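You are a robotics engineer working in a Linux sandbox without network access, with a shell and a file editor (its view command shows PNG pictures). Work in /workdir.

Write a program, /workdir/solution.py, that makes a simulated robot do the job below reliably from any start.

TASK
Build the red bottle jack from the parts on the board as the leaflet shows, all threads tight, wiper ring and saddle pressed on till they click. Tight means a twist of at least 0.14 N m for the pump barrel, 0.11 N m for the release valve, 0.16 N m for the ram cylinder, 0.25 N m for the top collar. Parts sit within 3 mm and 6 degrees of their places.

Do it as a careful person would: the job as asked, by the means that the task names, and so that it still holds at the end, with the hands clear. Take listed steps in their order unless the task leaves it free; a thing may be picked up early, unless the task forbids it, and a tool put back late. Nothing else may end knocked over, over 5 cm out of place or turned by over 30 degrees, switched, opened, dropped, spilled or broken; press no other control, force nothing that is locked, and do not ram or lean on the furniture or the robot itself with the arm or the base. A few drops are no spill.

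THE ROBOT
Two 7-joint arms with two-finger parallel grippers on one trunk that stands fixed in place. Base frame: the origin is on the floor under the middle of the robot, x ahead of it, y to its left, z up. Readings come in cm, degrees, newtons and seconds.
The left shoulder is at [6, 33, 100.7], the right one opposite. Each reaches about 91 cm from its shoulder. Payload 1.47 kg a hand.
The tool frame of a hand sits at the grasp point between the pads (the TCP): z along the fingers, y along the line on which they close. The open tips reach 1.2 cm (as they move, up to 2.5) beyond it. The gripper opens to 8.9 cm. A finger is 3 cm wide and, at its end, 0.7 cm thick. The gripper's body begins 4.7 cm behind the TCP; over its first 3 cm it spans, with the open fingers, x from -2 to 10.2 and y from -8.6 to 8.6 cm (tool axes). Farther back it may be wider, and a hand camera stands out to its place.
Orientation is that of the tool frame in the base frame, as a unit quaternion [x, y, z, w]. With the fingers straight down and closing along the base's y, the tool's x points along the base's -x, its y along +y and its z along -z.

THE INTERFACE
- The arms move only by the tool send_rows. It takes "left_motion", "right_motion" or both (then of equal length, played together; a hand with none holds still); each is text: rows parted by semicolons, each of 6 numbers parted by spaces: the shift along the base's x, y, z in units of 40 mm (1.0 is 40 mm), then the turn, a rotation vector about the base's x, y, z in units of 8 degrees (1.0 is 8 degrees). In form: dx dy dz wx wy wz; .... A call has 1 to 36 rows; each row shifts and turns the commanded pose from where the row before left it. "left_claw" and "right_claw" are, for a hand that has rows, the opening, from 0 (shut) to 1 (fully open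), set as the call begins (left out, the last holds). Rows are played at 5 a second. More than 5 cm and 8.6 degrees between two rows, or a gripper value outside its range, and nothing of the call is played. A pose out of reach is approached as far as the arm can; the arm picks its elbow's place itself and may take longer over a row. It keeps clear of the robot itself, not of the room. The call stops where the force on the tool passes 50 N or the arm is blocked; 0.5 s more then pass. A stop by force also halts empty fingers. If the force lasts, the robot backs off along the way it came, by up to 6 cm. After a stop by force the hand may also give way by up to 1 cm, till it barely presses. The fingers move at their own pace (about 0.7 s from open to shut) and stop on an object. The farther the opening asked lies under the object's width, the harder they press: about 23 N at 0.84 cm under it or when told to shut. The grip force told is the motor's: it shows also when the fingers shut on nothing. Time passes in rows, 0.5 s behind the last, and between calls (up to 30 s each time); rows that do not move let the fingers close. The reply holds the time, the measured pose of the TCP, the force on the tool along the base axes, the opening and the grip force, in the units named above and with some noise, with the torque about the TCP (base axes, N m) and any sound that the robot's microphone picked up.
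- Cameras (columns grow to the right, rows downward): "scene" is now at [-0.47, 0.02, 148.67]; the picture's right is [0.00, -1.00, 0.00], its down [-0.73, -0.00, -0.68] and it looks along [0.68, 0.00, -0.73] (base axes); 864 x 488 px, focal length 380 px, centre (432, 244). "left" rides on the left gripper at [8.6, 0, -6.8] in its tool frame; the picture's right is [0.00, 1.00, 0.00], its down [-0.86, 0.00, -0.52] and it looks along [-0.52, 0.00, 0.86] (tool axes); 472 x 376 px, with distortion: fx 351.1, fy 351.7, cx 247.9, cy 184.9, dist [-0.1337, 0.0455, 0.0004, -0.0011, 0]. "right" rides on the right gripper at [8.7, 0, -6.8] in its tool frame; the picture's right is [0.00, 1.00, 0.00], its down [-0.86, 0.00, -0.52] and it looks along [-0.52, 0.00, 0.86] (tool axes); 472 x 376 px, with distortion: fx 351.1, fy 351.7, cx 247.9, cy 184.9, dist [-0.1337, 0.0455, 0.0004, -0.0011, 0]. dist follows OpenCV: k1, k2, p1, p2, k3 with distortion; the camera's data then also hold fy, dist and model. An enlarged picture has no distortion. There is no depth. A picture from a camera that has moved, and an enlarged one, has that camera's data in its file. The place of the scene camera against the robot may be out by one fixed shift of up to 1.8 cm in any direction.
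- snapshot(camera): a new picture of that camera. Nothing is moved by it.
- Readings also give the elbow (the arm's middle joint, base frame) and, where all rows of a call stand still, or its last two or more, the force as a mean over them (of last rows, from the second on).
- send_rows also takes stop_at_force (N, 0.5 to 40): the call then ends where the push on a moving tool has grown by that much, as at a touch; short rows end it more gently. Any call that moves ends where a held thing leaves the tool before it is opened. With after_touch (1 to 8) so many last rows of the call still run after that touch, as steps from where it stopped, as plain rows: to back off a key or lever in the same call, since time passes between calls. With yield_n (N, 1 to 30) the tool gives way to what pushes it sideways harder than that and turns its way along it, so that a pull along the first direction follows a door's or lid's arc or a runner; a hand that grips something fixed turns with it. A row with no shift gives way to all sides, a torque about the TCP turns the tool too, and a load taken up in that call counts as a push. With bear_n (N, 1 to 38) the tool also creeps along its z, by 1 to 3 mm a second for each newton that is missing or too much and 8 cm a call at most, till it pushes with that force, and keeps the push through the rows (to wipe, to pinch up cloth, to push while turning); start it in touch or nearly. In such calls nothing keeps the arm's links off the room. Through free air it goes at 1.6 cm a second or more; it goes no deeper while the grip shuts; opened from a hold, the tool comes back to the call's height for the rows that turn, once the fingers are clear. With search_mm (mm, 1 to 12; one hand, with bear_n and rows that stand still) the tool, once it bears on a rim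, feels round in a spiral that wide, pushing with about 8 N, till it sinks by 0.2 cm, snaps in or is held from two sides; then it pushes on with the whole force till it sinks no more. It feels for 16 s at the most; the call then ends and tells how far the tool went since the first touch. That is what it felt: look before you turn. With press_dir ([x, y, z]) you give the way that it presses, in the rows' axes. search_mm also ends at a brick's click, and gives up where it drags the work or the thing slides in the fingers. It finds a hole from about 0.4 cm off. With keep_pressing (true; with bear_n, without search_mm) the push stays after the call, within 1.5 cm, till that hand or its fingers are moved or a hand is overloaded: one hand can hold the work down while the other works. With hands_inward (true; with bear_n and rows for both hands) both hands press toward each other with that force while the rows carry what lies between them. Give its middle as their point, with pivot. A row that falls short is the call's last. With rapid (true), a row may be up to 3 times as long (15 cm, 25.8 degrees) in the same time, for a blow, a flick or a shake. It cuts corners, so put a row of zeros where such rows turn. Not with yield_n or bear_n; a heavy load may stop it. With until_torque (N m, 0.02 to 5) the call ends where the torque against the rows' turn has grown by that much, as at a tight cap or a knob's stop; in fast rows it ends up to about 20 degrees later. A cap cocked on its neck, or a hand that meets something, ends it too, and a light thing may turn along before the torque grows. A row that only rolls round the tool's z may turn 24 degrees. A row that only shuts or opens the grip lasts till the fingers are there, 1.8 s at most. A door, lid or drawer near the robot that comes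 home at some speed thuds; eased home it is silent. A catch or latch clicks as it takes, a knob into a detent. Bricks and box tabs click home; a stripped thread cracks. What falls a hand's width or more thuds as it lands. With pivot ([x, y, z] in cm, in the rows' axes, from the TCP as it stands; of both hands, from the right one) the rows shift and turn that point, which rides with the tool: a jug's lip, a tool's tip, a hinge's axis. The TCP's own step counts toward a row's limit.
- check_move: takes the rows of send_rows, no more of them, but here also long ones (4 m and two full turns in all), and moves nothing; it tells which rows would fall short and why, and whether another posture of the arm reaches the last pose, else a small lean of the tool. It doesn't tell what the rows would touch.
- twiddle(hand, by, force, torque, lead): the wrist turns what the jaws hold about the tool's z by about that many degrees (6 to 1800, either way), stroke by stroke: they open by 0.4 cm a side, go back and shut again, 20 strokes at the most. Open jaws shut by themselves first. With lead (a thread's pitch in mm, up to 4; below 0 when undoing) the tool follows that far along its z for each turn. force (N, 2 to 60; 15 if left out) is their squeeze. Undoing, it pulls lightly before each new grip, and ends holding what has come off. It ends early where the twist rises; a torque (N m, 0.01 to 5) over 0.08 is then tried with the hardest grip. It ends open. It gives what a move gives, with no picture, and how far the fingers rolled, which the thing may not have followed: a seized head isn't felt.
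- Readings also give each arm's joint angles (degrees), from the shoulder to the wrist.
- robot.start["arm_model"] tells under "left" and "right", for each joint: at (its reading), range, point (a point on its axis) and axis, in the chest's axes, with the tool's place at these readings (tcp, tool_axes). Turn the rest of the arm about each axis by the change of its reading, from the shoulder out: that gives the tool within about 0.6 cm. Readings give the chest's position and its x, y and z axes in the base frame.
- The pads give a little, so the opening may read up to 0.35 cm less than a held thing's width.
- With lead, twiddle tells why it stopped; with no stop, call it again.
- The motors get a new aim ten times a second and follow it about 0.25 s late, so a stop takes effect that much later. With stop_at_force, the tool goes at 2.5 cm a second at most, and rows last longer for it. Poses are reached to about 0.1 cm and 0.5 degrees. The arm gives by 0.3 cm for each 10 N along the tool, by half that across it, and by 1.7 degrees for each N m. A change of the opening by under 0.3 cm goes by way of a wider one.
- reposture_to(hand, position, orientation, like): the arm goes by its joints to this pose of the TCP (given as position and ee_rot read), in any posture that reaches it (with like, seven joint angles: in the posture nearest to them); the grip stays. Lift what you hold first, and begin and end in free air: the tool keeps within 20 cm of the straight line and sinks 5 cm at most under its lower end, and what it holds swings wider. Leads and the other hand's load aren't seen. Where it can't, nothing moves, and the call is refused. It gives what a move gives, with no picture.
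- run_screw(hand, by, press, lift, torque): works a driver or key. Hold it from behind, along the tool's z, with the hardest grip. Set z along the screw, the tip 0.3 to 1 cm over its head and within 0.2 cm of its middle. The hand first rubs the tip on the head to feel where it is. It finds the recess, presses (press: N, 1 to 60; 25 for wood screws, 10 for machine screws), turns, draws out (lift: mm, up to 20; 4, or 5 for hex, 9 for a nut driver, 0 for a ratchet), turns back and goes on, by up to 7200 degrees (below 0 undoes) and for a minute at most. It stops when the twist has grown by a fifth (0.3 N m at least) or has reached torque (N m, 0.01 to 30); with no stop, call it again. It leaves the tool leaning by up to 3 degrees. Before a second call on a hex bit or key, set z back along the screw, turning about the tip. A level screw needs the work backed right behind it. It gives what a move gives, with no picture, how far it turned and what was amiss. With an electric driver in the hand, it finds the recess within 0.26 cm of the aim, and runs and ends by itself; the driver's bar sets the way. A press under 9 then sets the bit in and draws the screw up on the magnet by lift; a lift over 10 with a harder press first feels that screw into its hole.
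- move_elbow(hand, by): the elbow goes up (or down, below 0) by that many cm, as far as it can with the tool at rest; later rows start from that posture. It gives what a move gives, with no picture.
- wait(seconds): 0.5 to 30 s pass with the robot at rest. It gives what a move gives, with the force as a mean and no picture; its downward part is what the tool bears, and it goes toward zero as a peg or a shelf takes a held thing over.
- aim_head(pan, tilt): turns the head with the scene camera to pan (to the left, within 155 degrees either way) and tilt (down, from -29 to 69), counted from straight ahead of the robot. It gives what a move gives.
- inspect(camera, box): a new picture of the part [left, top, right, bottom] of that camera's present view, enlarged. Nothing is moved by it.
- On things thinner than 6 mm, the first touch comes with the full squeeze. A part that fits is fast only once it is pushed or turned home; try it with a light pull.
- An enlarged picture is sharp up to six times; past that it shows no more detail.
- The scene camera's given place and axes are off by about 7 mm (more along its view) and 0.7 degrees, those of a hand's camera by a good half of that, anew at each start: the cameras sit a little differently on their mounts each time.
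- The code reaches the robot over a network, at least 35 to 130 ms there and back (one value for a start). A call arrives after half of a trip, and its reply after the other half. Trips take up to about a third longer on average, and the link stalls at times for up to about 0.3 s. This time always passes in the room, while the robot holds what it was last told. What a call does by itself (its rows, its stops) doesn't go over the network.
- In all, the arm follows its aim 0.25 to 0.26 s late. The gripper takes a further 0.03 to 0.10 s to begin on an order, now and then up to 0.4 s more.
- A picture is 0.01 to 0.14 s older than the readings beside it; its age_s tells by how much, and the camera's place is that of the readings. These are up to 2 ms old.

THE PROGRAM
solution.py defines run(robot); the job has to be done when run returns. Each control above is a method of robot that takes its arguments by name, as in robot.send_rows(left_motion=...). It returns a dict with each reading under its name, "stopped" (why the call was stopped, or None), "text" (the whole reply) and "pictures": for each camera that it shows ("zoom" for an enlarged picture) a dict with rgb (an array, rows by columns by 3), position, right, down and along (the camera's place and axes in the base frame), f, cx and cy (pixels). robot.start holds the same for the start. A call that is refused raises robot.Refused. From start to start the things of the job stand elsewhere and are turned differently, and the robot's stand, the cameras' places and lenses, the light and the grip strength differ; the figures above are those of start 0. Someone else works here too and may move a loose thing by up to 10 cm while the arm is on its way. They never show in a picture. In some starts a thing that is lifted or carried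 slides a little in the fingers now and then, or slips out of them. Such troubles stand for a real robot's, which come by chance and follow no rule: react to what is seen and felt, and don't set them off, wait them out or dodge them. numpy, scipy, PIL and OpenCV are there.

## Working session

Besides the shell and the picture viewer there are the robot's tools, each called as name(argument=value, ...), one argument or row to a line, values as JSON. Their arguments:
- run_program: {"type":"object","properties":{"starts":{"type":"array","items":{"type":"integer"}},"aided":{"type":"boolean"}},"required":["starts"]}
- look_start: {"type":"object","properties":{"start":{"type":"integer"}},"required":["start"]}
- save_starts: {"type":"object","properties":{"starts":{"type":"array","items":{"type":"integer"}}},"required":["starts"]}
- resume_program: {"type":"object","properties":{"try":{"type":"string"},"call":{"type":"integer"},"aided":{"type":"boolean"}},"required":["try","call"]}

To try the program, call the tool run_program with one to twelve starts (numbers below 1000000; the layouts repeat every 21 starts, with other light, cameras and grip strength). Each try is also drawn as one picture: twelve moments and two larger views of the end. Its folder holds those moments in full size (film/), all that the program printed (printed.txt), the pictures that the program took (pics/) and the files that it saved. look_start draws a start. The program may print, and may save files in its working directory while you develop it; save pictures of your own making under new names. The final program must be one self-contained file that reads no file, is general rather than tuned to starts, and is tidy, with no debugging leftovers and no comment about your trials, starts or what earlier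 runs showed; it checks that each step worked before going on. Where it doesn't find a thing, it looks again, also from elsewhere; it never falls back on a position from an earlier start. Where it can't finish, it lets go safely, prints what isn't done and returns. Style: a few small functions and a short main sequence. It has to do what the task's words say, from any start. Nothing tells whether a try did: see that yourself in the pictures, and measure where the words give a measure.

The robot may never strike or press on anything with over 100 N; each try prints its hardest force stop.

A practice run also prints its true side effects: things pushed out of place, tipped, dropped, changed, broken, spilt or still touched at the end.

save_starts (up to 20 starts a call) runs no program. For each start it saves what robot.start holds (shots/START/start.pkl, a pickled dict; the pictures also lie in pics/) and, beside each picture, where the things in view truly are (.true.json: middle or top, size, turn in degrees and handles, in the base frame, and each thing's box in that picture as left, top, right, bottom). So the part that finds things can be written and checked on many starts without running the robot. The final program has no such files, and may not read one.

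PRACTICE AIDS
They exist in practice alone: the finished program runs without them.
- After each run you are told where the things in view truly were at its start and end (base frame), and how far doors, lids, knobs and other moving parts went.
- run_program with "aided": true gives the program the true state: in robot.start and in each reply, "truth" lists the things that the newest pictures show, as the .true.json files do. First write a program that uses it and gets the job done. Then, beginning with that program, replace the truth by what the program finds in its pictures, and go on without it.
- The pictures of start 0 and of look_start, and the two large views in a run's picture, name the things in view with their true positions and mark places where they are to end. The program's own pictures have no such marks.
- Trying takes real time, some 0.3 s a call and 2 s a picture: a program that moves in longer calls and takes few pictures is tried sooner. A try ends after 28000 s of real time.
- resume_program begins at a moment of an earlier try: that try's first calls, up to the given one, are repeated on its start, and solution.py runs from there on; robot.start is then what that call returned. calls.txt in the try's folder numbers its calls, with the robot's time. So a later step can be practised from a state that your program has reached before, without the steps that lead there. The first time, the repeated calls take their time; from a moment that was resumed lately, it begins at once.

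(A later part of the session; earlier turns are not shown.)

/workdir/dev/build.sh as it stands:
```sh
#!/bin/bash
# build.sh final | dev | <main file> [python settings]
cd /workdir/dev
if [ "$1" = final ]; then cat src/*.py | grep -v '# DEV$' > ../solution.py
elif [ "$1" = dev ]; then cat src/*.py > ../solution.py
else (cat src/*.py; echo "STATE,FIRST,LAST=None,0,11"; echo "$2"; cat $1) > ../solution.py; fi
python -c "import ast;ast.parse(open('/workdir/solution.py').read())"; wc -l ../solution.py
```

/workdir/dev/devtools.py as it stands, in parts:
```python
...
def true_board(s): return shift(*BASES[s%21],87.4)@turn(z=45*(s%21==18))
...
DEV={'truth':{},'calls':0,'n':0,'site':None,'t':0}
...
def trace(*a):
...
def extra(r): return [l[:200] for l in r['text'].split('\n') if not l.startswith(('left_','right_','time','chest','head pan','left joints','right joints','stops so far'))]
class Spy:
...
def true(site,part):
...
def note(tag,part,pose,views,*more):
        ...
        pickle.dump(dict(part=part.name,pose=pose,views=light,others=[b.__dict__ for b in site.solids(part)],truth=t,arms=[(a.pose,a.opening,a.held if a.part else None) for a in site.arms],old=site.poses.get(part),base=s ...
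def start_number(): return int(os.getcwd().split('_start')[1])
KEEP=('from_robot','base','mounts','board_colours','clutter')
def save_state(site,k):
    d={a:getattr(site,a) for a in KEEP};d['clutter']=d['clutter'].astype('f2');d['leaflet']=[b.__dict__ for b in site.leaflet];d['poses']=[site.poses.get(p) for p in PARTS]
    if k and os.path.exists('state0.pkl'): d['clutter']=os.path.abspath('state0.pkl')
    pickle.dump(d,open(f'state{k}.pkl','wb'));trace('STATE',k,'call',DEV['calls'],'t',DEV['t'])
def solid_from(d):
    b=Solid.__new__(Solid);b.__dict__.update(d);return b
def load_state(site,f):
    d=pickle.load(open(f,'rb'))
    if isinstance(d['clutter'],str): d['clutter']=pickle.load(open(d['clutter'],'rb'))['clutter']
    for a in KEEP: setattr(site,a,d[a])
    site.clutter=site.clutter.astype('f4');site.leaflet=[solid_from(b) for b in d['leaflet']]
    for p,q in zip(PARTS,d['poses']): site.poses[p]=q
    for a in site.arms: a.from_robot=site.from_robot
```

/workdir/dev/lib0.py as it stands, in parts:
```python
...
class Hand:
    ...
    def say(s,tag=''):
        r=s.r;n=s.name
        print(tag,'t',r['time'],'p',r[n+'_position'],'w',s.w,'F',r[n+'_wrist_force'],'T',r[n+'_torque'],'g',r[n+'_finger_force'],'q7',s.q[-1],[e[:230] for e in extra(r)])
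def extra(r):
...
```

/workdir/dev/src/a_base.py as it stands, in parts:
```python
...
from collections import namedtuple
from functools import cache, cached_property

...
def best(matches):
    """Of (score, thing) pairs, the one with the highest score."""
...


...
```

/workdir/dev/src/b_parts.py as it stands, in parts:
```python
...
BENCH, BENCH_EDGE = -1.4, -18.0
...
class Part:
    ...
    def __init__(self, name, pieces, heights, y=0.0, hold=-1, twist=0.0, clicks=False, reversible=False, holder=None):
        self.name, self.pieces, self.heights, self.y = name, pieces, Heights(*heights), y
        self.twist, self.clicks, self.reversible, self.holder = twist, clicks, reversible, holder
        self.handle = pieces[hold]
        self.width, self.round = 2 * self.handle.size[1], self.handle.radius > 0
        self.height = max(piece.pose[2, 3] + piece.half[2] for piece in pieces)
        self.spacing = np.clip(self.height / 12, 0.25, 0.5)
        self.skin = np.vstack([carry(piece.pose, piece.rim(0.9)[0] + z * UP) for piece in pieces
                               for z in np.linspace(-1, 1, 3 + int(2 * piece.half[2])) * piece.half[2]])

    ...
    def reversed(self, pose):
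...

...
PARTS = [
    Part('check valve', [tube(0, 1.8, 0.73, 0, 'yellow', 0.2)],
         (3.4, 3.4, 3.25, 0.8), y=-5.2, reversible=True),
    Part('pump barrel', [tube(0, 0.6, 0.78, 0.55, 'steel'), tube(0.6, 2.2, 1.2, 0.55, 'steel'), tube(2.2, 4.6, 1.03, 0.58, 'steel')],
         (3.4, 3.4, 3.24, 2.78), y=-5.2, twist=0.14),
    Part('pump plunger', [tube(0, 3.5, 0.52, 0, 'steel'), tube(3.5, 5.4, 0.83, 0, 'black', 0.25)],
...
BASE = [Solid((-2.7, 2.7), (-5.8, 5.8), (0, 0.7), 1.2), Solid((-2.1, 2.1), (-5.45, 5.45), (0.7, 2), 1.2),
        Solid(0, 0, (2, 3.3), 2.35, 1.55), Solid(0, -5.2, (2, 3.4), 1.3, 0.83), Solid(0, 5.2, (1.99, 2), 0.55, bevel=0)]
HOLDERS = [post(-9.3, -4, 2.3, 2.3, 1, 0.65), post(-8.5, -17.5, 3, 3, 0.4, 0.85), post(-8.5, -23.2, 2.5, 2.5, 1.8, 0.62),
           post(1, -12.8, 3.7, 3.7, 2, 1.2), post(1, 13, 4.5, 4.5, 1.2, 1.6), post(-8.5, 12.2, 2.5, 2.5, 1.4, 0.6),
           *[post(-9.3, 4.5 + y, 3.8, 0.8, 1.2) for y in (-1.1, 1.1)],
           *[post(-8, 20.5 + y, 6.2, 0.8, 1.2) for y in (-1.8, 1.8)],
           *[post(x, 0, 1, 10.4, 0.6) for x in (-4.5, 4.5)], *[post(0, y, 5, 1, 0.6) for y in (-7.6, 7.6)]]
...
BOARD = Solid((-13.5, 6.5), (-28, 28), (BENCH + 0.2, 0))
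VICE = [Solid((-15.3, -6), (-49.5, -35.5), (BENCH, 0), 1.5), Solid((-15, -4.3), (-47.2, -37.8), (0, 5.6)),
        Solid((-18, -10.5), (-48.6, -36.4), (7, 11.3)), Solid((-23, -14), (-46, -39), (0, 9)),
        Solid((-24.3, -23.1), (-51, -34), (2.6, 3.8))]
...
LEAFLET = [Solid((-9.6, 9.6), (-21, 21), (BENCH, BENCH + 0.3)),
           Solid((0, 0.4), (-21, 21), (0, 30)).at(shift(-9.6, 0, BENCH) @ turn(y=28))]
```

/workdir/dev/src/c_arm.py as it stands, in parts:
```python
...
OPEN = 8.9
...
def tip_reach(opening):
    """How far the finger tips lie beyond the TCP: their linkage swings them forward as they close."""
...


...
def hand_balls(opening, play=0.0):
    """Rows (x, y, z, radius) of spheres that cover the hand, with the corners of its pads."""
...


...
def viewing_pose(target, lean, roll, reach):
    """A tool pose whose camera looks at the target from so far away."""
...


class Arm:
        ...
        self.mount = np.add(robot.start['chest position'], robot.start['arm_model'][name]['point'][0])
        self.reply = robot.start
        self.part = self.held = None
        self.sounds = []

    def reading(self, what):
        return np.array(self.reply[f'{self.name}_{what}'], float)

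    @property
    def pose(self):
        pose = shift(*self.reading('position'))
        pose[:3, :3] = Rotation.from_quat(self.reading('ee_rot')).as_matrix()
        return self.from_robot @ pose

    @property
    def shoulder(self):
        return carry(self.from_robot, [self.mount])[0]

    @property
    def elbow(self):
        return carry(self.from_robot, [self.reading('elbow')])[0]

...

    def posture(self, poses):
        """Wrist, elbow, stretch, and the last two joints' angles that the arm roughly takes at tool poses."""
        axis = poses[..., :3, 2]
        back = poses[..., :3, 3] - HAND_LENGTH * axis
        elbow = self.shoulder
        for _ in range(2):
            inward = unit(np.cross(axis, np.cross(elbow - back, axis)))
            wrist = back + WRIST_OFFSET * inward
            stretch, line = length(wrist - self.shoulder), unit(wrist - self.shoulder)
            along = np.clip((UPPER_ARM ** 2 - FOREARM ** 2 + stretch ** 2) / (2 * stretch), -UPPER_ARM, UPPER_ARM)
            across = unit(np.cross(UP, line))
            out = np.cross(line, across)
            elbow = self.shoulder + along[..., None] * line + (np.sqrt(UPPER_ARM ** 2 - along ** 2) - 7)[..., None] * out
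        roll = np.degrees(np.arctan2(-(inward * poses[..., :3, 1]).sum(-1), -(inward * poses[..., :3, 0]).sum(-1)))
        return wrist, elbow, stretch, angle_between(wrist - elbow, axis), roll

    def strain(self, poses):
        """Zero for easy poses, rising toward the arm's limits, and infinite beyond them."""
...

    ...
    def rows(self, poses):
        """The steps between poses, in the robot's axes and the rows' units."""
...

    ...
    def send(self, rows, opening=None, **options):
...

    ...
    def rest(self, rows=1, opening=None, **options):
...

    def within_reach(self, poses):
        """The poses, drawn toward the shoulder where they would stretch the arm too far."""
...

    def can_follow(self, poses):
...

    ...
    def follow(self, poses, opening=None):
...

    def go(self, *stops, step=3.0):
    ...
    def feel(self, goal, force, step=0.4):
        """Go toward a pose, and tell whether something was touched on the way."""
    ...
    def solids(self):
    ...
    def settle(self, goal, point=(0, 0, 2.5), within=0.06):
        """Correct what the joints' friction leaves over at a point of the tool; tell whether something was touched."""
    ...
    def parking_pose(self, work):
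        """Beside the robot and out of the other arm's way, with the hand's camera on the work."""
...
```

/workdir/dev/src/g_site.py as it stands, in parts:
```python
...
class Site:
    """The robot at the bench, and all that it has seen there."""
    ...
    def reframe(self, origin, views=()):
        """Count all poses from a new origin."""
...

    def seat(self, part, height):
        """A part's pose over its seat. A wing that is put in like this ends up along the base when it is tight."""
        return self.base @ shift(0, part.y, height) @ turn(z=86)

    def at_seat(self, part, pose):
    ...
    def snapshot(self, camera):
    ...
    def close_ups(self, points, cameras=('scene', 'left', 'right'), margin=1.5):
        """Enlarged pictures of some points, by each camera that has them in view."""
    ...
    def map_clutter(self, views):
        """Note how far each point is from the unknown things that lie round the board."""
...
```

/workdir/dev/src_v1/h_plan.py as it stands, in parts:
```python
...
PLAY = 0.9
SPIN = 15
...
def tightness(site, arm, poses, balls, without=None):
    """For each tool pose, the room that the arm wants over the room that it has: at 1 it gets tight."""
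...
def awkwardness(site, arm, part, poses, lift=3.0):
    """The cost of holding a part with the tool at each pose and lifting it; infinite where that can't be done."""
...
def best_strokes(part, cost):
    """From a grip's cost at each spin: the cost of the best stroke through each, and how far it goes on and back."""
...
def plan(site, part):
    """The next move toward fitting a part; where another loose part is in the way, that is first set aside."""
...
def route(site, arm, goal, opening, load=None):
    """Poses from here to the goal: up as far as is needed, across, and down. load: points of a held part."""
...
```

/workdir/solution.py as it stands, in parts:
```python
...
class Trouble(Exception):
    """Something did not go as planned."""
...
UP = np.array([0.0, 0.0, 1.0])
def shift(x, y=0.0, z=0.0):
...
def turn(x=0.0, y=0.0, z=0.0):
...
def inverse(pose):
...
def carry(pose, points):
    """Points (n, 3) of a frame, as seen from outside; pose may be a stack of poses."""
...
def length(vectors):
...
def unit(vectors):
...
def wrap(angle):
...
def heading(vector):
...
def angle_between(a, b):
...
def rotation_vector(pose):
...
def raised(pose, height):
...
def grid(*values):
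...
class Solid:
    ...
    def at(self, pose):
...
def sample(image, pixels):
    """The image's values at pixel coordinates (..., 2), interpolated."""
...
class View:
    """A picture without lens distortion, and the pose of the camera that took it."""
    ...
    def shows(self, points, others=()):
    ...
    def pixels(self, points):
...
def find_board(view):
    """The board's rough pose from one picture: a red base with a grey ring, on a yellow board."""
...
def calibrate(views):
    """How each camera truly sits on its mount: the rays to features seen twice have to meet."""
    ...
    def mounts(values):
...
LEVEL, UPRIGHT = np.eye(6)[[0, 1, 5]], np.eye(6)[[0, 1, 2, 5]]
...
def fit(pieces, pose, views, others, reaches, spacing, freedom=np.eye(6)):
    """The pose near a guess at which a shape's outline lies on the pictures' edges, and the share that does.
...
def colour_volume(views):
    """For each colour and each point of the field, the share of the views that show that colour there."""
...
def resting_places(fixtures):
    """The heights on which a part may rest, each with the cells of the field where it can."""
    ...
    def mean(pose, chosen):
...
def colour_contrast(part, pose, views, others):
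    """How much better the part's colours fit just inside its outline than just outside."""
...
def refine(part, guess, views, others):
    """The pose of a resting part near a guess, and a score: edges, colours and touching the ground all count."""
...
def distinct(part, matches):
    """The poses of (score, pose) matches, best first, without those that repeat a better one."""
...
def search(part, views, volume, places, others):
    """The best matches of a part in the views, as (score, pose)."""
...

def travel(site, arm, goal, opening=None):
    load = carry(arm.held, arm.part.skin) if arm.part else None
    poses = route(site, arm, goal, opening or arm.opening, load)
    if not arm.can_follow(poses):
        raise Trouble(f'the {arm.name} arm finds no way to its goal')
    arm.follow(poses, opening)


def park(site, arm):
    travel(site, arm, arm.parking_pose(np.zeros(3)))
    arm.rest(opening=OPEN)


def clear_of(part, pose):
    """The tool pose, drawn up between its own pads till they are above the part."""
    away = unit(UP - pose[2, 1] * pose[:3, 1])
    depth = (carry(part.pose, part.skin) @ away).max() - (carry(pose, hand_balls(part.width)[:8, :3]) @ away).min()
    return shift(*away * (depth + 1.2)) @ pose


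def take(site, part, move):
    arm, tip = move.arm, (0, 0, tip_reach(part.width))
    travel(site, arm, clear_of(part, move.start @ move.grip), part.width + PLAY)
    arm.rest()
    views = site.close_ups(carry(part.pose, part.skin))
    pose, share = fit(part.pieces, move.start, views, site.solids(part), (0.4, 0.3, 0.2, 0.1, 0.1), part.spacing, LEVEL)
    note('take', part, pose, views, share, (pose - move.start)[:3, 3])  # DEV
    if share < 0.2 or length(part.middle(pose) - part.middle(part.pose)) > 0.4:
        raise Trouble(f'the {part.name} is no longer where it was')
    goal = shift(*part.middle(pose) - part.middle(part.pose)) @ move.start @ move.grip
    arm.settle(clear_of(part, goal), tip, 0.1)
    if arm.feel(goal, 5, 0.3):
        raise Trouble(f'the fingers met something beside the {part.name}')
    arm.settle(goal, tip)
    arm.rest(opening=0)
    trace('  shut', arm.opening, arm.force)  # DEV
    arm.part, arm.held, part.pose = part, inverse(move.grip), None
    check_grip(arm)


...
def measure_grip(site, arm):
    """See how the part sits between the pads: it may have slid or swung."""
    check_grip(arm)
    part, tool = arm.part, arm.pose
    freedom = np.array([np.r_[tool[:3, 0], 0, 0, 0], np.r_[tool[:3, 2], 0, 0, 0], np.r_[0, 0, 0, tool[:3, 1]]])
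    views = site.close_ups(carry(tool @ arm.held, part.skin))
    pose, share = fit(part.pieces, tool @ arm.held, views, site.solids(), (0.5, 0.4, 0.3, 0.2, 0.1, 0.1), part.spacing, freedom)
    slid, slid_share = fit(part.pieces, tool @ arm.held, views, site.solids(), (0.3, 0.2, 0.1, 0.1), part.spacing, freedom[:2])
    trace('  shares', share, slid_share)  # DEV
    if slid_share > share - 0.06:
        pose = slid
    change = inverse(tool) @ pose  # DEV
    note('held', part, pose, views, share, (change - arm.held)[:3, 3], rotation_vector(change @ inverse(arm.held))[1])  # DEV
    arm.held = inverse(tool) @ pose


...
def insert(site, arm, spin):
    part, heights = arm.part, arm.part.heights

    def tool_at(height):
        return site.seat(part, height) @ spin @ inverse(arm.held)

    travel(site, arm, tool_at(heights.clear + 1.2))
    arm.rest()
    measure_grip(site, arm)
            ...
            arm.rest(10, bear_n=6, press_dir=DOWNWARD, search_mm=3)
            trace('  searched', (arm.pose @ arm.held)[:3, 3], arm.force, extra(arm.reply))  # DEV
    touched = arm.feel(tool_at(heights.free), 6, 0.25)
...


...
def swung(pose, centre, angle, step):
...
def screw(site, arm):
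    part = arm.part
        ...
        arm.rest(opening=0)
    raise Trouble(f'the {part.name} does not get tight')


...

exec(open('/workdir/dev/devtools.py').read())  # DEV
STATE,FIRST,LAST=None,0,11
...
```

```bash
cd /workdir/dev && cat > src/i_look.py <<'EOF'
# ---------------------------------------------------------------- looking

TOUR = ((-7, 27, -110, 0), (8, 26, -40, 12), (-5, 27, 10, 25), (4, 25, 80, 12),
        (-8, 16, 140, 0), (6, 9, 50, 20), (-6, 8, -20, 28), (2, 6, -100, 8))
EASIEST_FIRST = [PARTS[number] for number in (6, 8, 7, 9, 3, 5, 4, 0, 10, 2, 1)]


def face_board(site):
    """Take the hands out of the head's view, find the board and turn the head to it."""
    head = site.finders['scene']
    for arm in site.arms:
        arm.go(raised(arm.pose, max(0, arm.shoulder[2] + 18 - arm.pose[2, 3])), arm.parking_pose(head.eye + 90 * head.pose[:3, 2]))
    pan, tilt = site.robot.start['head pan, tilt']
    for aside in (0, 30, -30, 70, -70):
        site.robot.aim_head(pan=pan + aside, tilt=tilt)
        head = site.snapshot('scene')
        board = find_board(head)
        if board is not None:
            way = carry(board, [[-2, 0, 0]])[0] - head.eye
            site.robot.aim_head(pan=float(heading(way)), tilt=float(angle_between(way, UP) - 90))
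            site.finders['scene'] = View('scene', site.robot.snapshot(camera='scene')['pictures']['scene'])
            site.reframe(board)
            return
    raise Trouble('the board is not in sight')


def point_camera(site, arm, target, roll, least_lean, least_reach):
    """Aim a hand's camera at a point from high above the work; tell whether the arm could."""
    bearing = heading(target - arm.shoulder)
    lean, reach = grid(np.arange(least_lean, 60, 3), np.arange(least_reach, 56, 2))
    poses = viewing_pose(target, np.outer(lean, carry(turn(z=bearing), [[0, -1, 0]])), bearing + roll, reach)
    poses = poses[(poses[:, 2, 3] > 20) & (arm.strain(poses) < 0.3)]
    poses = poses[tightness(site, arm, poses, hand_balls(OPEN) + [0, 0, 0, 2]) < 1]
    if not len(poses):
        trace('  no vantage', arm.name, target, roll)  # DEV
        return False
    travel(site, arm, poses[0])
    arm.rest()
    return True


def tour(site):
    """Pictures of the whole work area from many sides."""
    views = []
    for arm in site.arms:
        park(site, arm)
    for y, cameras in ((22, ['scene']), (-22, ['scene']), (0, ['scene', 'left', 'right'])):
        views += site.close_ups(np.transpose(grid((-18, 17), (y - 17, y + 17), (BENCH, 4))), cameras, margin=0)
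    near = [arm for arm in site.arms if length(arm.shoulder[:2]) < 84]
    for side in (1, -1):
        arm = max(near or site.arms, key=lambda arm: arm.side * side)
        for x, y, roll, lean in TOUR:
            if point_camera(site, arm, np.array([x, y * side, 0]), roll * side, lean, 38):
                views.append(site.snapshot(arm.name))
        park(site, arm)
    return views


def look_around(site, points):
    """Enlarged pictures of some points from above, by the nearer hand, from three sides."""
    middle, views = points.mean(0), []
    arm = min(site.arms, key=lambda arm: length(arm.shoulder - middle))
    for roll, lean in ((-100, 10), (0, 15), (100, 10)):
        if point_camera(site, arm, middle, roll, lean, 26):
            views += site.close_ups(points, [arm.name])
    park(site, arm)
    return views


def take_bearings(site, views):
    """From the first tour: the cameras' true mounts, the board's exact pose and colour, and the leaflet's place."""
    site.mounts = calibrate(views)
    for view in views:
        view.pose = view.pose @ site.mounts[view.camera]
    share, board = best(fit([*BASE, BOARD], shift(*depth * unit(views[0].eye)), views, [], (1.5, 1, 0.7, 0.5, 0.3, 0.2), 1, UPRIGHT)
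                        for depth in range(-10, 7, 2))
    if share < 0.45:
        raise Trouble('the base of the jack is not in sight')
    site.reframe(fit([*BASE, *HOLDERS, BOARD], board, views, [], (0.3, 0.2, 0.2, 0.1, 0.1, 0.1), 0.5, UPRIGHT)[1], views)
    trace('board', share, board[:3, 3], 'ERR', (site.from_robot @ true_board(start_number()))[:3, 3], len(views))  # DEV
    top = np.transpose(grid(np.arange(-12, 6, 1.5), np.arange(-27, 28, 1.5), 0))
    for camera in site.mounts:
        colours = np.vstack([sample(view.rgb, view.pixels(top[view.shows(top)])) for view in views if view.camera == camera])
        site.board_colours[camera] = np.log(np.median(colours, axis=0) + 12).astype('f4')
    for view in views:
        view.board_colour = site.board_colours[view.camera]
    share, leaflet = best(fit(LEAFLET, shift(x, y), views, [], (2, 2, 1, 0.5, 0.3, 0.2), 1, LEVEL)
                          for x in (-4, -1) for y in range(50, 61, 3))
    trace('leaflet', share, leaflet[:2, 3])  # DEV
    if share > 0.4:
        site.leaflet = [solid.at(leaflet) for solid in LEAFLET]


def examine(site, part, guesses):
    """Look closely at a place where the part may be, from more sides if in doubt; gives the best (score, pose)."""
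    points, others = carry(guesses[0], part.skin), site.solids(part)
    views = site.close_ups(points)
    score, pose = best(refine(part, guess, views, others) for guess in guesses)
    note('examine', part, pose, views, score)  # DEV
    if score < SURE or abs(pose[2, 2]) < 0.999:
        views += look_around(site, points)
        score, pose = best(refine(part, guess, views, others) for guess in [*guesses, pose, part.reversed(pose)])
        note('around', part, pose, views, score)  # DEV
    return score, pose


def find_parts(site, views):
    """Find all the loose parts anew in the pictures of a tour, and map what else lies about."""
    site.poses = {part: pose for part, pose in site.poses.items() if part in site.fitted}
    volume, places = colour_volume(views), resting_places(VICE + site.leaflet)
    matches = {}
    for part in EASIEST_FIRST:
        if part not in site.fitted:
            matches[part] = list(distinct(part, search(part, views, volume, places, site.solids())))
            site.place(part, matches[part][0])
    for part, poses in matches.items():
        seen = []
        while poses and len(seen) < 3 and not any(score > SURE for score, _ in seen):
            near = [length(part.middle(pose) - part.middle(poses[0])) < 1.5 for pose in poses]
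            seen.append(examine(site, part, list(itertools.compress(poses, near))))
            poses = list(itertools.compress(poses, np.logical_not(near)))
        site.place(part, best(seen)[1])
    site.map_clutter(views)


def is_still_there(site, part):
    """Look again at a loose part, and note any small shift."""
    views = site.close_ups(carry(site.poses[part], part.skin))
    score, pose = refine(part, site.poses[part], views, site.solids(part))
    note('still', part, pose, views, score)  # DEV
    if score > LIKELY and length(carry(pose, part.ends) - carry(site.poses[part], part.ends)).max() < 0.25:
        return True
    score, pose = examine(site, part, [site.poses[part]])
    if score > LIKELY:
        site.place(part, pose)
    return score > LIKELY


def locate(site, part):
    """Make sure of a part's place; if it has gone from there, search the bench."""
    for _ in range(3):
        if part in site.poses and (site.at_seat(part, site.poses[part]) or is_still_there(site, part)):
            return
        print(f'Looking for the {part.name}.')
        find_parts(site, tour(site))
    raise Trouble(f'the {part.name} is nowhere to be seen')


def is_seated(site, part):
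    """Look at a part that was let go at its seat: note how deep it sits, and tell whether it is home."""
    left_at = site.poses.pop(part)
    home = site.seat(part, part.heights.seated)
    home = swung(home, home[:3, 3], heading((left_at @ inverse(home))[:3, 0]))
    points, others, views = carry(home, part.skin), site.solids(), []
    for look in (site.close_ups, partial(look_around, site)):
        views += look(points)
        fits = [fit(part.pieces, raised(home, lift), views, others, (0.2, 0.15, 0.1), part.spacing, UPRIGHT, doubt=2)
                for lift in np.linspace(0, max(0.5, left_at[2, 3] - home[2, 3]), 4)]
        score, pose = best((share + min(colour_contrast(part, pose, views, others), 0.5), pose) for share, pose in fits)
        note('seated', part, pose, views, score, (pose - home)[:3, 3], np.array([share for share, _ in fits]))  # DEV
        if score > 0.4 and site.at_seat(part, pose):
            site.poses[part] = raised(home, max(0, pose[2, 3] - home[2, 3]))
            if pose[2, 3] < home[2, 3] + 0.2:
                return True
    return False


EOF
cat > src/j_work.py <<'EOF'
# ---------------------------------------------------------------- handling the parts

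DOWNWARD = [0, 0, -1]
SHORTEST_THREAD = 900


def clear_of(part, pose, tool):
    """The tool pose, drawn up between its own pads till they are above the part."""
    away = unit(UP - tool[2, 1] * tool[:3, 1])
    depth = (carry(pose, part.skin) @ away).max() - (carry(tool, hand_balls(part.width)[:8, :3]) @ away).min()
    return shift(*away * (depth + 1.2)) @ tool


def take(site, move):
    """Grip a part, after a last look at it from just above."""
    part, arm, tip = move.part, move.arm, (0, 0, tip_reach(move.part.width))
    travel(site, arm, clear_of(part, move.start, move.start @ move.grip), part.width + PLAY)
    arm.rest()
    pose = move.start
    if not site.at_seat(part, pose):
        views = site.close_ups(carry(pose, part.skin))
        share, pose = fit(part.pieces, pose, views, site.solids(part), (0.4, 0.3, 0.2, 0.1, 0.1), part.spacing, LEVEL)
        note('take', part, pose, views, share, colour_contrast(part, pose, views, site.solids(part)), (pose - move.start)[:3, 3])  # DEV
        if share < 0.3 or length(part.middle(pose) - part.middle(move.start)) > 0.4:
            raise Trouble(f'the {part.name} is no longer where it was')
    pose = shift(*part.middle(pose) - part.middle(move.start)) @ move.start
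    goal = pose @ move.grip
    site.shunned.append(goal)
    if arm.settle(clear_of(part, pose, goal), tip, 0.1) or arm.feel(goal, 5, 0.3) or arm.settle(goal, tip):
        trace('  touched', (arm.pose - goal)[:3, 3], arm.force)  # DEV
        if length((arm.pose - goal)[:3, 3]) > 0.2:
            raise Trouble(f'the fingers met something beside the {part.name}')
    arm.rest(opening=0)
    trace('  shut', arm.opening, arm.force, arm.reading('finger_force'))  # DEV
    check_grip(arm, part)
    site.shunned.pop()
    del site.poses[part]
    arm.part, arm.held, arm.sounds = part, inverse(move.grip), []


def check_grip(arm, part):
    if abs(arm.opening - part.width + 0.1) > 0.35:
        raise Trouble(f'the {part.name} is not in the fingers as it should be')


def let_go(site, arm):
    part, arm.part = arm.part, None
    site.place(part, arm.pose @ arm.held)
    arm.rest(2, opening=max(part.width, arm.opening) + PLAY)
    arm.go(clear_of(part, site.poses[part], arm.pose), step=1.5)


def measure_grip(site, arm):
    """See how the part sits between the pads: it may have slid or swung."""
    arm.rest()
    check_grip(arm, arm.part)
    part, tool, others = arm.part, arm.pose, site.solids()
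    freedom = np.array([np.r_[tool[:3, 0], 0, 0, 0], np.r_[tool[:3, 2], 0, 0, 0], np.r_[0, 0, 0, tool[:3, 1]]])
    views = site.close_ups(carry(tool @ arm.held, part.skin))
    share, pose = best(fit(part.pieces, tool @ shift(x, 0, z) @ arm.held, views, others, (0.4, 0.3, 0.2, 0.1, 0.1), part.spacing, freedom[:2])
                       for x, z in zip(*grid((0, -0.7, 0.7), (0, -0.7, 0.7))))
    swung_share, swung_pose = fit(part.pieces, pose, views, others, (0.5, 0.4, 0.3, 0.2, 0.1, 0.1), part.spacing, freedom)
    if swung_share > share + 0.06:
        share, pose = swung_share, swung_pose
    change = inverse(tool) @ pose  # DEV
    note('held', part, pose, views, share, swung_share, (change - arm.held)[:3, 3], rotation_vector(inverse(tool) @ swung_pose @ inverse(arm.held))[1])  # DEV
    if share > 0.3:
        arm.held = inverse(tool) @ pose


def bring(site, arm, pose):
    """Carry the held part to a pose in free air, and measure the grip there."""
    travel(site, arm, pose @ inverse(arm.held))
    measure_grip(site, arm)


def put_down(site, arm, pose):
    bring(site, arm, raised(pose, 2))
    if not arm.feel(raised(pose @ inverse(arm.held), 0.5), 4, 0.3):
        arm.feel(raised(pose @ inverse(arm.held), -0.3), 2.5, 0.08)
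    trace('  put', (arm.pose @ arm.held - pose)[:3, 3], arm.force, true(site, arm.part))  # DEV


def insert(site, arm, goal):
    """Lower the held part into its seat, feeling its way past each rim."""
    part, heights = arm.part, arm.part.heights

    def tool_at(height):
        return raised(goal, height - goal[2, 3]) @ inverse(arm.held)

    if awkwardness(site, arm, part, tool_at(heights.free)[None], 0)[0] == np.inf:
        raise Trouble(f'the {part.name} has slid too far in the fingers')
    for rim in sorted({heights.clear, heights.entry}, reverse=True):
        touched = False
        if arm.foot[2] > rim + 0.3:
            touched = arm.feel(tool_at(rim + 0.3), 4, 0.3) or arm.settle(tool_at(rim + 0.3), arm.held[:3, 3], 0.05)
        if arm.foot[2] > rim - 0.1 and not touched:
            touched = arm.feel(tool_at(rim - 0.5), 3, 0.1)
        trace('  entered', touched, arm.foot, arm.force)  # DEV
        if arm.foot[2] > rim - 0.1:
            arm.rest(10, bear_n=6, press_dir=DOWNWARD, search_mm=3)
            trace('  searched', arm.foot, arm.force, extra(arm.reply))  # DEV
        check_grip(arm, part)
        if arm.foot[2] > max(rim - 0.1, heights.free + 0.3):
            raise Trouble(f'the {part.name} does not go in')
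    touched = arm.feel(tool_at(heights.free), 6, 0.25) if arm.foot[2] > heights.free + 0.05 else False
    trace('  lowered', touched, arm.foot, arm.force, true(site, part))  # DEV
    if touched and not part.twist and not part.clicks:
        arm.rest(10, bear_n=8, press_dir=DOWNWARD)
        trace('  pushed', arm.foot, arm.force, true(site, part))  # DEV


def arc(pose, centre, angle, step=8):
    return swung(pose, centre, np.linspace(0, angle, 2 + int(abs(angle) / step)))


def twist(arm, centre):
    """The torque with which the work resists a clockwise turn about an upright axis, as a mean of some readings."""
    readings = []
    for _ in range(5):
        arm.rest(2)
        readings.append(arm.reading('torque')[2] + np.cross(arm.pose[:3, 3] - centre, arm.force)[2] / 100)
    return np.mean(readings)


def tighten(arm, centre):
    """Turn on in small steps, and tell whether the twist rises well past what is asked."""
    twists = []
    while len(twists) < 8 and max(twists, default=0) < arm.part.twist + 0.08:
        arm.send(arm.rows(arc(arm.pose, centre, -3, 2)))
        twists.append(twist(arm, centre))
    trace('   tighten', np.array(twists), arm.force)  # DEV
    return len(twists) < 8 or np.mean(twists[-3:]) > arm.part.twist + 0.02


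def turn_back(arm, centre, start):
    """Open the fingers, swing back to the start of a stroke, and grip again."""
    part, start = arm.part, raised(start, arm.pose[2, 3] - start[2, 3])
    lift = 0.3 if part.round else 2.2
    arm.rest(opening=part.width + PLAY)
    way = arc(raised(arm.pose, lift), centre, heading((start @ inverse(arm.pose))[:3, 0]) % 360)
    if arm.send(arm.rows(np.vstack([[arm.pose], way]))) or arm.settle(raised(start, lift), within=0.1) or arm.settle(start):
        raise Trouble(f'the hand met something beside the {part.name}')
    arm.rest(opening=0)
    check_grip(arm, part)


def screw(site, arm):
    """Turn the held part down its thread, stroke by stroke, till it is tight."""
    part, centre = arm.part, site.seat(arm.part, 0)[:3, 3]
    centred = shift(*(centre - arm.foot)[:2]) @ arm.pose
    lowest = raised(swung(centred, centre, np.arange(0, 360, SPIN)), part.heights.seated - arm.foot[2])
    on, back = best_strokes(part, awkwardness(site, arm, part, lowest, 0.5).clip(max=20))[1][0]
    for stroke in [on] + [on + back] * (2000 // (on + back)):
        before = arm.pose
        stopped = arm.send(arm.rows(arc(before, centre, -stroke)), bear_n=6, press_dir=DOWNWARD, until_torque=part.twist)
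        site.turned[part] += stroke - wrap(stroke - heading((before @ inverse(arm.pose))[:3, 0]) - 100) - 100
        trace('  stroke', stroke, site.turned[part], bool(stopped), arm.foot, arm.opening, arm.force, true(site, part) if stopped or stroke == on else '')  # DEV
        if stopped and tighten(arm, centre):
            if site.turned[part] > SHORTEST_THREAD:
                return
            site.shunned.append(arm.pose)
            raise Trouble(f'the {part.name} binds before the end of its thread')
        turn_back(arm, centre, swung(centred, centre, back))
    raise Trouble(f'the {part.name} does not get tight')


def has_clicked(arm):
    """Whether a catch was heard to take, and not to spring open again."""
    return [sound for sound in ['pop', *arm.sounds] if sound in ('snap', 'click', 'pop')][-1] != 'pop'


def press(arm):
    for force in (8, 12, 16, 20):
        if not has_clicked(arm):
            arm.rest(8, bear_n=force, press_dir=DOWNWARD)
            trace('  press', force, arm.foot, arm.force, extra(arm.reply))  # DEV


def carry_out(site, move):
    """Take a part, and fit it or put it down as planned."""
    part, arm = move.part, move.arm
    trace(part.name, arm.name, 'pitch', np.degrees(np.arctan2(-move.grip[0, 2], -move.grip[2, 2])), move.cost, move.final, 't', DEV['t'], 'call', DEV['calls'])  # DEV
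    take(site, move)
    if not site.at_seat(part, move.start):
        site.turned[part] = 0
        if arm.feel(raised(arm.pose, 2.6), 10, 0.5):
            raise Trouble(f'the {part.name} does not come up')
        if move.final:
            bring(site, arm, raised(move.goal, part.heights.clear + 1.5 - move.goal[2, 3]))
    if move.final:
        insert(site, arm, move.goal)
        if part.twist:
            screw(site, arm)
        if part.clicks:
            press(arm)
    else:
        put_down(site, arm, move.goal)
    let_go(site, arm)
    park(site, arm)


def withdraw(site, arm):
    """After a mishap, put down what is still held and take the hand away."""
    part = arm.part
    arm.rest(2)
    if part and arm.opening < 0.25:
        print(f'The {part.name} slipped out of the fingers.')
        arm.part = None
    elif part and site.at_seat(part, arm.pose @ arm.held):
        let_go(site, arm)
    arm.feel(arm.within_reach(raised(arm.pose, 4)), 12, 0.5)
    if arm.part:
        put_down(site, arm, easiest_rest(site, arm))
        let_go(site, arm)
    park(site, arm)


def install(site, part):
    """Fit one part, and go on trying till it is seen to be home."""
    for _ in range(10):
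        locate(site, part)
        move, finished = plan(site, part), False
        try:
            carry_out(site, move)
            finished = move.final and (has_clicked(move.arm) or not part.clicks)
        except (Trouble, site.robot.Refused) as trouble:
            print(f'Trying again, as {trouble}.')
            trace('TROUBLE', trouble, 'call', DEV['calls'])  # DEV
            withdraw(site, move.arm)
        if move.part is not part:
            locate(site, move.part)
        elif part in site.poses and site.at_seat(part, site.poses[part]) and is_seated(site, part) and finished:
            site.fitted.append(part)
            print(f'The {part.name} is fitted.')
            return
    raise Trouble(f'the {part.name} could not be fitted')


def run(robot):
    robot = Spy(robot)  # DEV
    site = Site(robot)
    DEV['site'] = site  # DEV
    try:
        face_board(site)
        views = tour(site)
        take_bearings(site, views)
        find_parts(site, views)
        del views
        for part in PARTS:
            save_state(site, PARTS.index(part))  # DEV
            install(site, part)
    except (Trouble, robot.Refused) as trouble:
        print(f'Stopped, as {trouble}. Not fitted:', ', '.join(part.name for part in PARTS if part not in site.fitted))
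    trace('END', DEV['t'], len(site.fitted), usage())  # DEV


EOF
python - <<'EOF'
def sub(f,a,b,n=1):
    s=open(f).read(); assert s.count(a)>=1,(f,a); open(f,'w').write(s.replace(a,b))
s=open('src/h_plan.py').read()
s+='''def travel(site, arm, goal, opening=None):
    load = carry(arm.held, arm.part.skin) if arm.part else None
    poses = route(site, arm, goal, opening or arm.opening, load)
    if not arm.can_follow(poses):
        site.shunned.append(goal)
        raise Trouble(f'the {arm.name} arm finds no way to its goal')
    arm.follow(poses, opening)


def park(site, arm):
    travel(site, arm, arm.parking_pose(np.zeros(3)))
    arm.rest(opening=OPEN)


'''
open('src/h_plan.py','w').write(s)
sub('src/c_arm.py','''    def posture(self''','''    @property
    def foot(self):
        """Where the foot of the held part is."""
        return (self.pose @ self.held)[:3, 3]

    def posture(self''')
sub('src/g_site.py','''    def seat(self''','''    def place(self, part, pose):
        self.poses[part] = part.reversed(pose) if part.reversible and pose[2, 2] < 0 else pose

    def seat(self''')
sub('src/b_parts.py',"        self.spacing =","        self.ends = np.outer((0, self.height), UP)\n        self.spacing =")
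sub('src/i_look.py',"EASIEST_FIRST = ","SURE, LIKELY = 0.75, 0.55\nEASIEST_FIRST = ")
sub('devtools.py',"def start_number()","import resource\ndef usage(): r=resource.getrusage(resource.RUSAGE_SELF);return f'cpu {r.ru_utime+r.ru_stime:.0f}s rss {r.ru_maxrss//1024}MB'\ndef start_number()")
sub('devtools.py',"'t',DEV['t'])\ndef solid","'t',DEV['t'],usage())\ndef solid")
sub('devtools.py',"site.poses[p]=q\n","site.poses[p]=q\n    site.fitted=PARTS[:int(re.findall(r'\\d+',f)[-1])] if 'runs' in f else []\n")
EOF
tail -30 src/h_plan.py; ./build.sh dev; python -m pyflakes ../solution.py 2>/dev/null | head; free -m
```

```text
def route(site, arm, goal, opening, load=None):
    """Poses from here to the goal: up as far as is needed, across, and down. load: points of a held part."""
    balls = hand_balls(round(min(opening, arm.opening), 1), round(abs(opening - arm.opening), 1))
    options = []
    for height in max(arm.pose[2, 3], goal[2, 3]) + np.array([-40, -15, -8, -3, 0, 2, 4, 7, 11, 16, 22]):
        first, last = (raised(pose, max(0, height - pose[2, 3])) for pose in (arm.pose, goal))
        poses = arm.within_reach(arm.path([arm.pose, first, last, goal]))
        poses[0], poses[-1] = arm.pose, goal
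        risk = tightness(site, arm, poses, balls + [0, 0, 0, 1]).clip(max=50)
        if load is not None:
            risk += (0.7 / site.clearance(carry(poses, load), np.zeros(len(load)), arm, None).min(1).clip(0.014))
        options.append((-(risk - 0.3).clip(0).sum() - arm.strain(poses).clip(max=20).mean() - 0.04 * len(poses), poses))
    if best(options)[0] < -12: trace('  ROUTE', best(options)[0])  # DEV
    return best(options)[1]


def travel(site, arm, goal, opening=None):
    load = carry(arm.held, arm.part.skin) if arm.part else None
    poses = route(site, arm, goal, opening or arm.opening, load)
    if not arm.can_follow(poses):
        site.shunned.append(goal)
        raise Trouble(f'the {arm.name} arm finds no way to its goal')
    arm.follow(poses, opening)


def park(site, arm):
    travel(site, arm, arm.parking_pose(np.zeros(3)))
    arm.rest(opening=OPEN)


1543 ../solution.py
               total        used        free      shared  buff/cache   available
Mem:            3984         338        3453          13         416        3646
Swap:              0           0           0
```

```bash
cd /workdir/dev && python - <<'EOF'
def sub(f,a,b,n=1):
    s=open(f).read(); assert s.count(a)>=1,(f,a); open(f,'w').write(s.replace(a,b))
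sub('src/a_base.py',"cache, cached_property","cache, cached_property, partial")
sub('src/j_work.py','''def twist(arm''','''def turned_since(start, pose):
    """How far a pose is turned clockwise from the start of a stroke."""
    return wrap(heading((start @ inverse(pose))[:3, 0]) - 110) + 110


def twist(arm''')
sub('src/j_work.py',"heading((start @ inverse(arm.pose))[:3, 0]) % 360","turned_since(start, arm.pose)")
sub('src/j_work.py',"stroke - wrap(stroke - heading((before @ inverse(arm.pose))[:3, 0]) - 100) - 100","turned_since(before, arm.pose)")
sub('src/i_look.py','''    left_at = site.poses.pop(part)
    home = site.seat(part, part.heights.seated)
''','''    left_at, home = site.poses[part], site.seat(part, part.heights.seated)
''')
sub('src/i_look.py',"site.solids(), []\n    for look","site.solids(part), []\n    for look")
sub('src/i_look.py','''        if score > 0.4 and site.at_seat(part, pose):
            site.poses[part] = raised(home, max(0, pose[2, 3] - home[2, 3]))
            if pose[2, 3] < home[2, 3] + 0.2:
                return True
    return False
''','''        seen, proud = score > 0.4 and site.at_seat(part, pose), pose[2, 3] - home[2, 3]
        if seen and proud < 0.2:
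            site.poses[part] = home
            return True
    site.poses[part] = raised(home, proud)
    if not seen:
        del site.poses[part]
    return False
''')
EOF
./build.sh dev
```

```text
1550 ../solution.py
```

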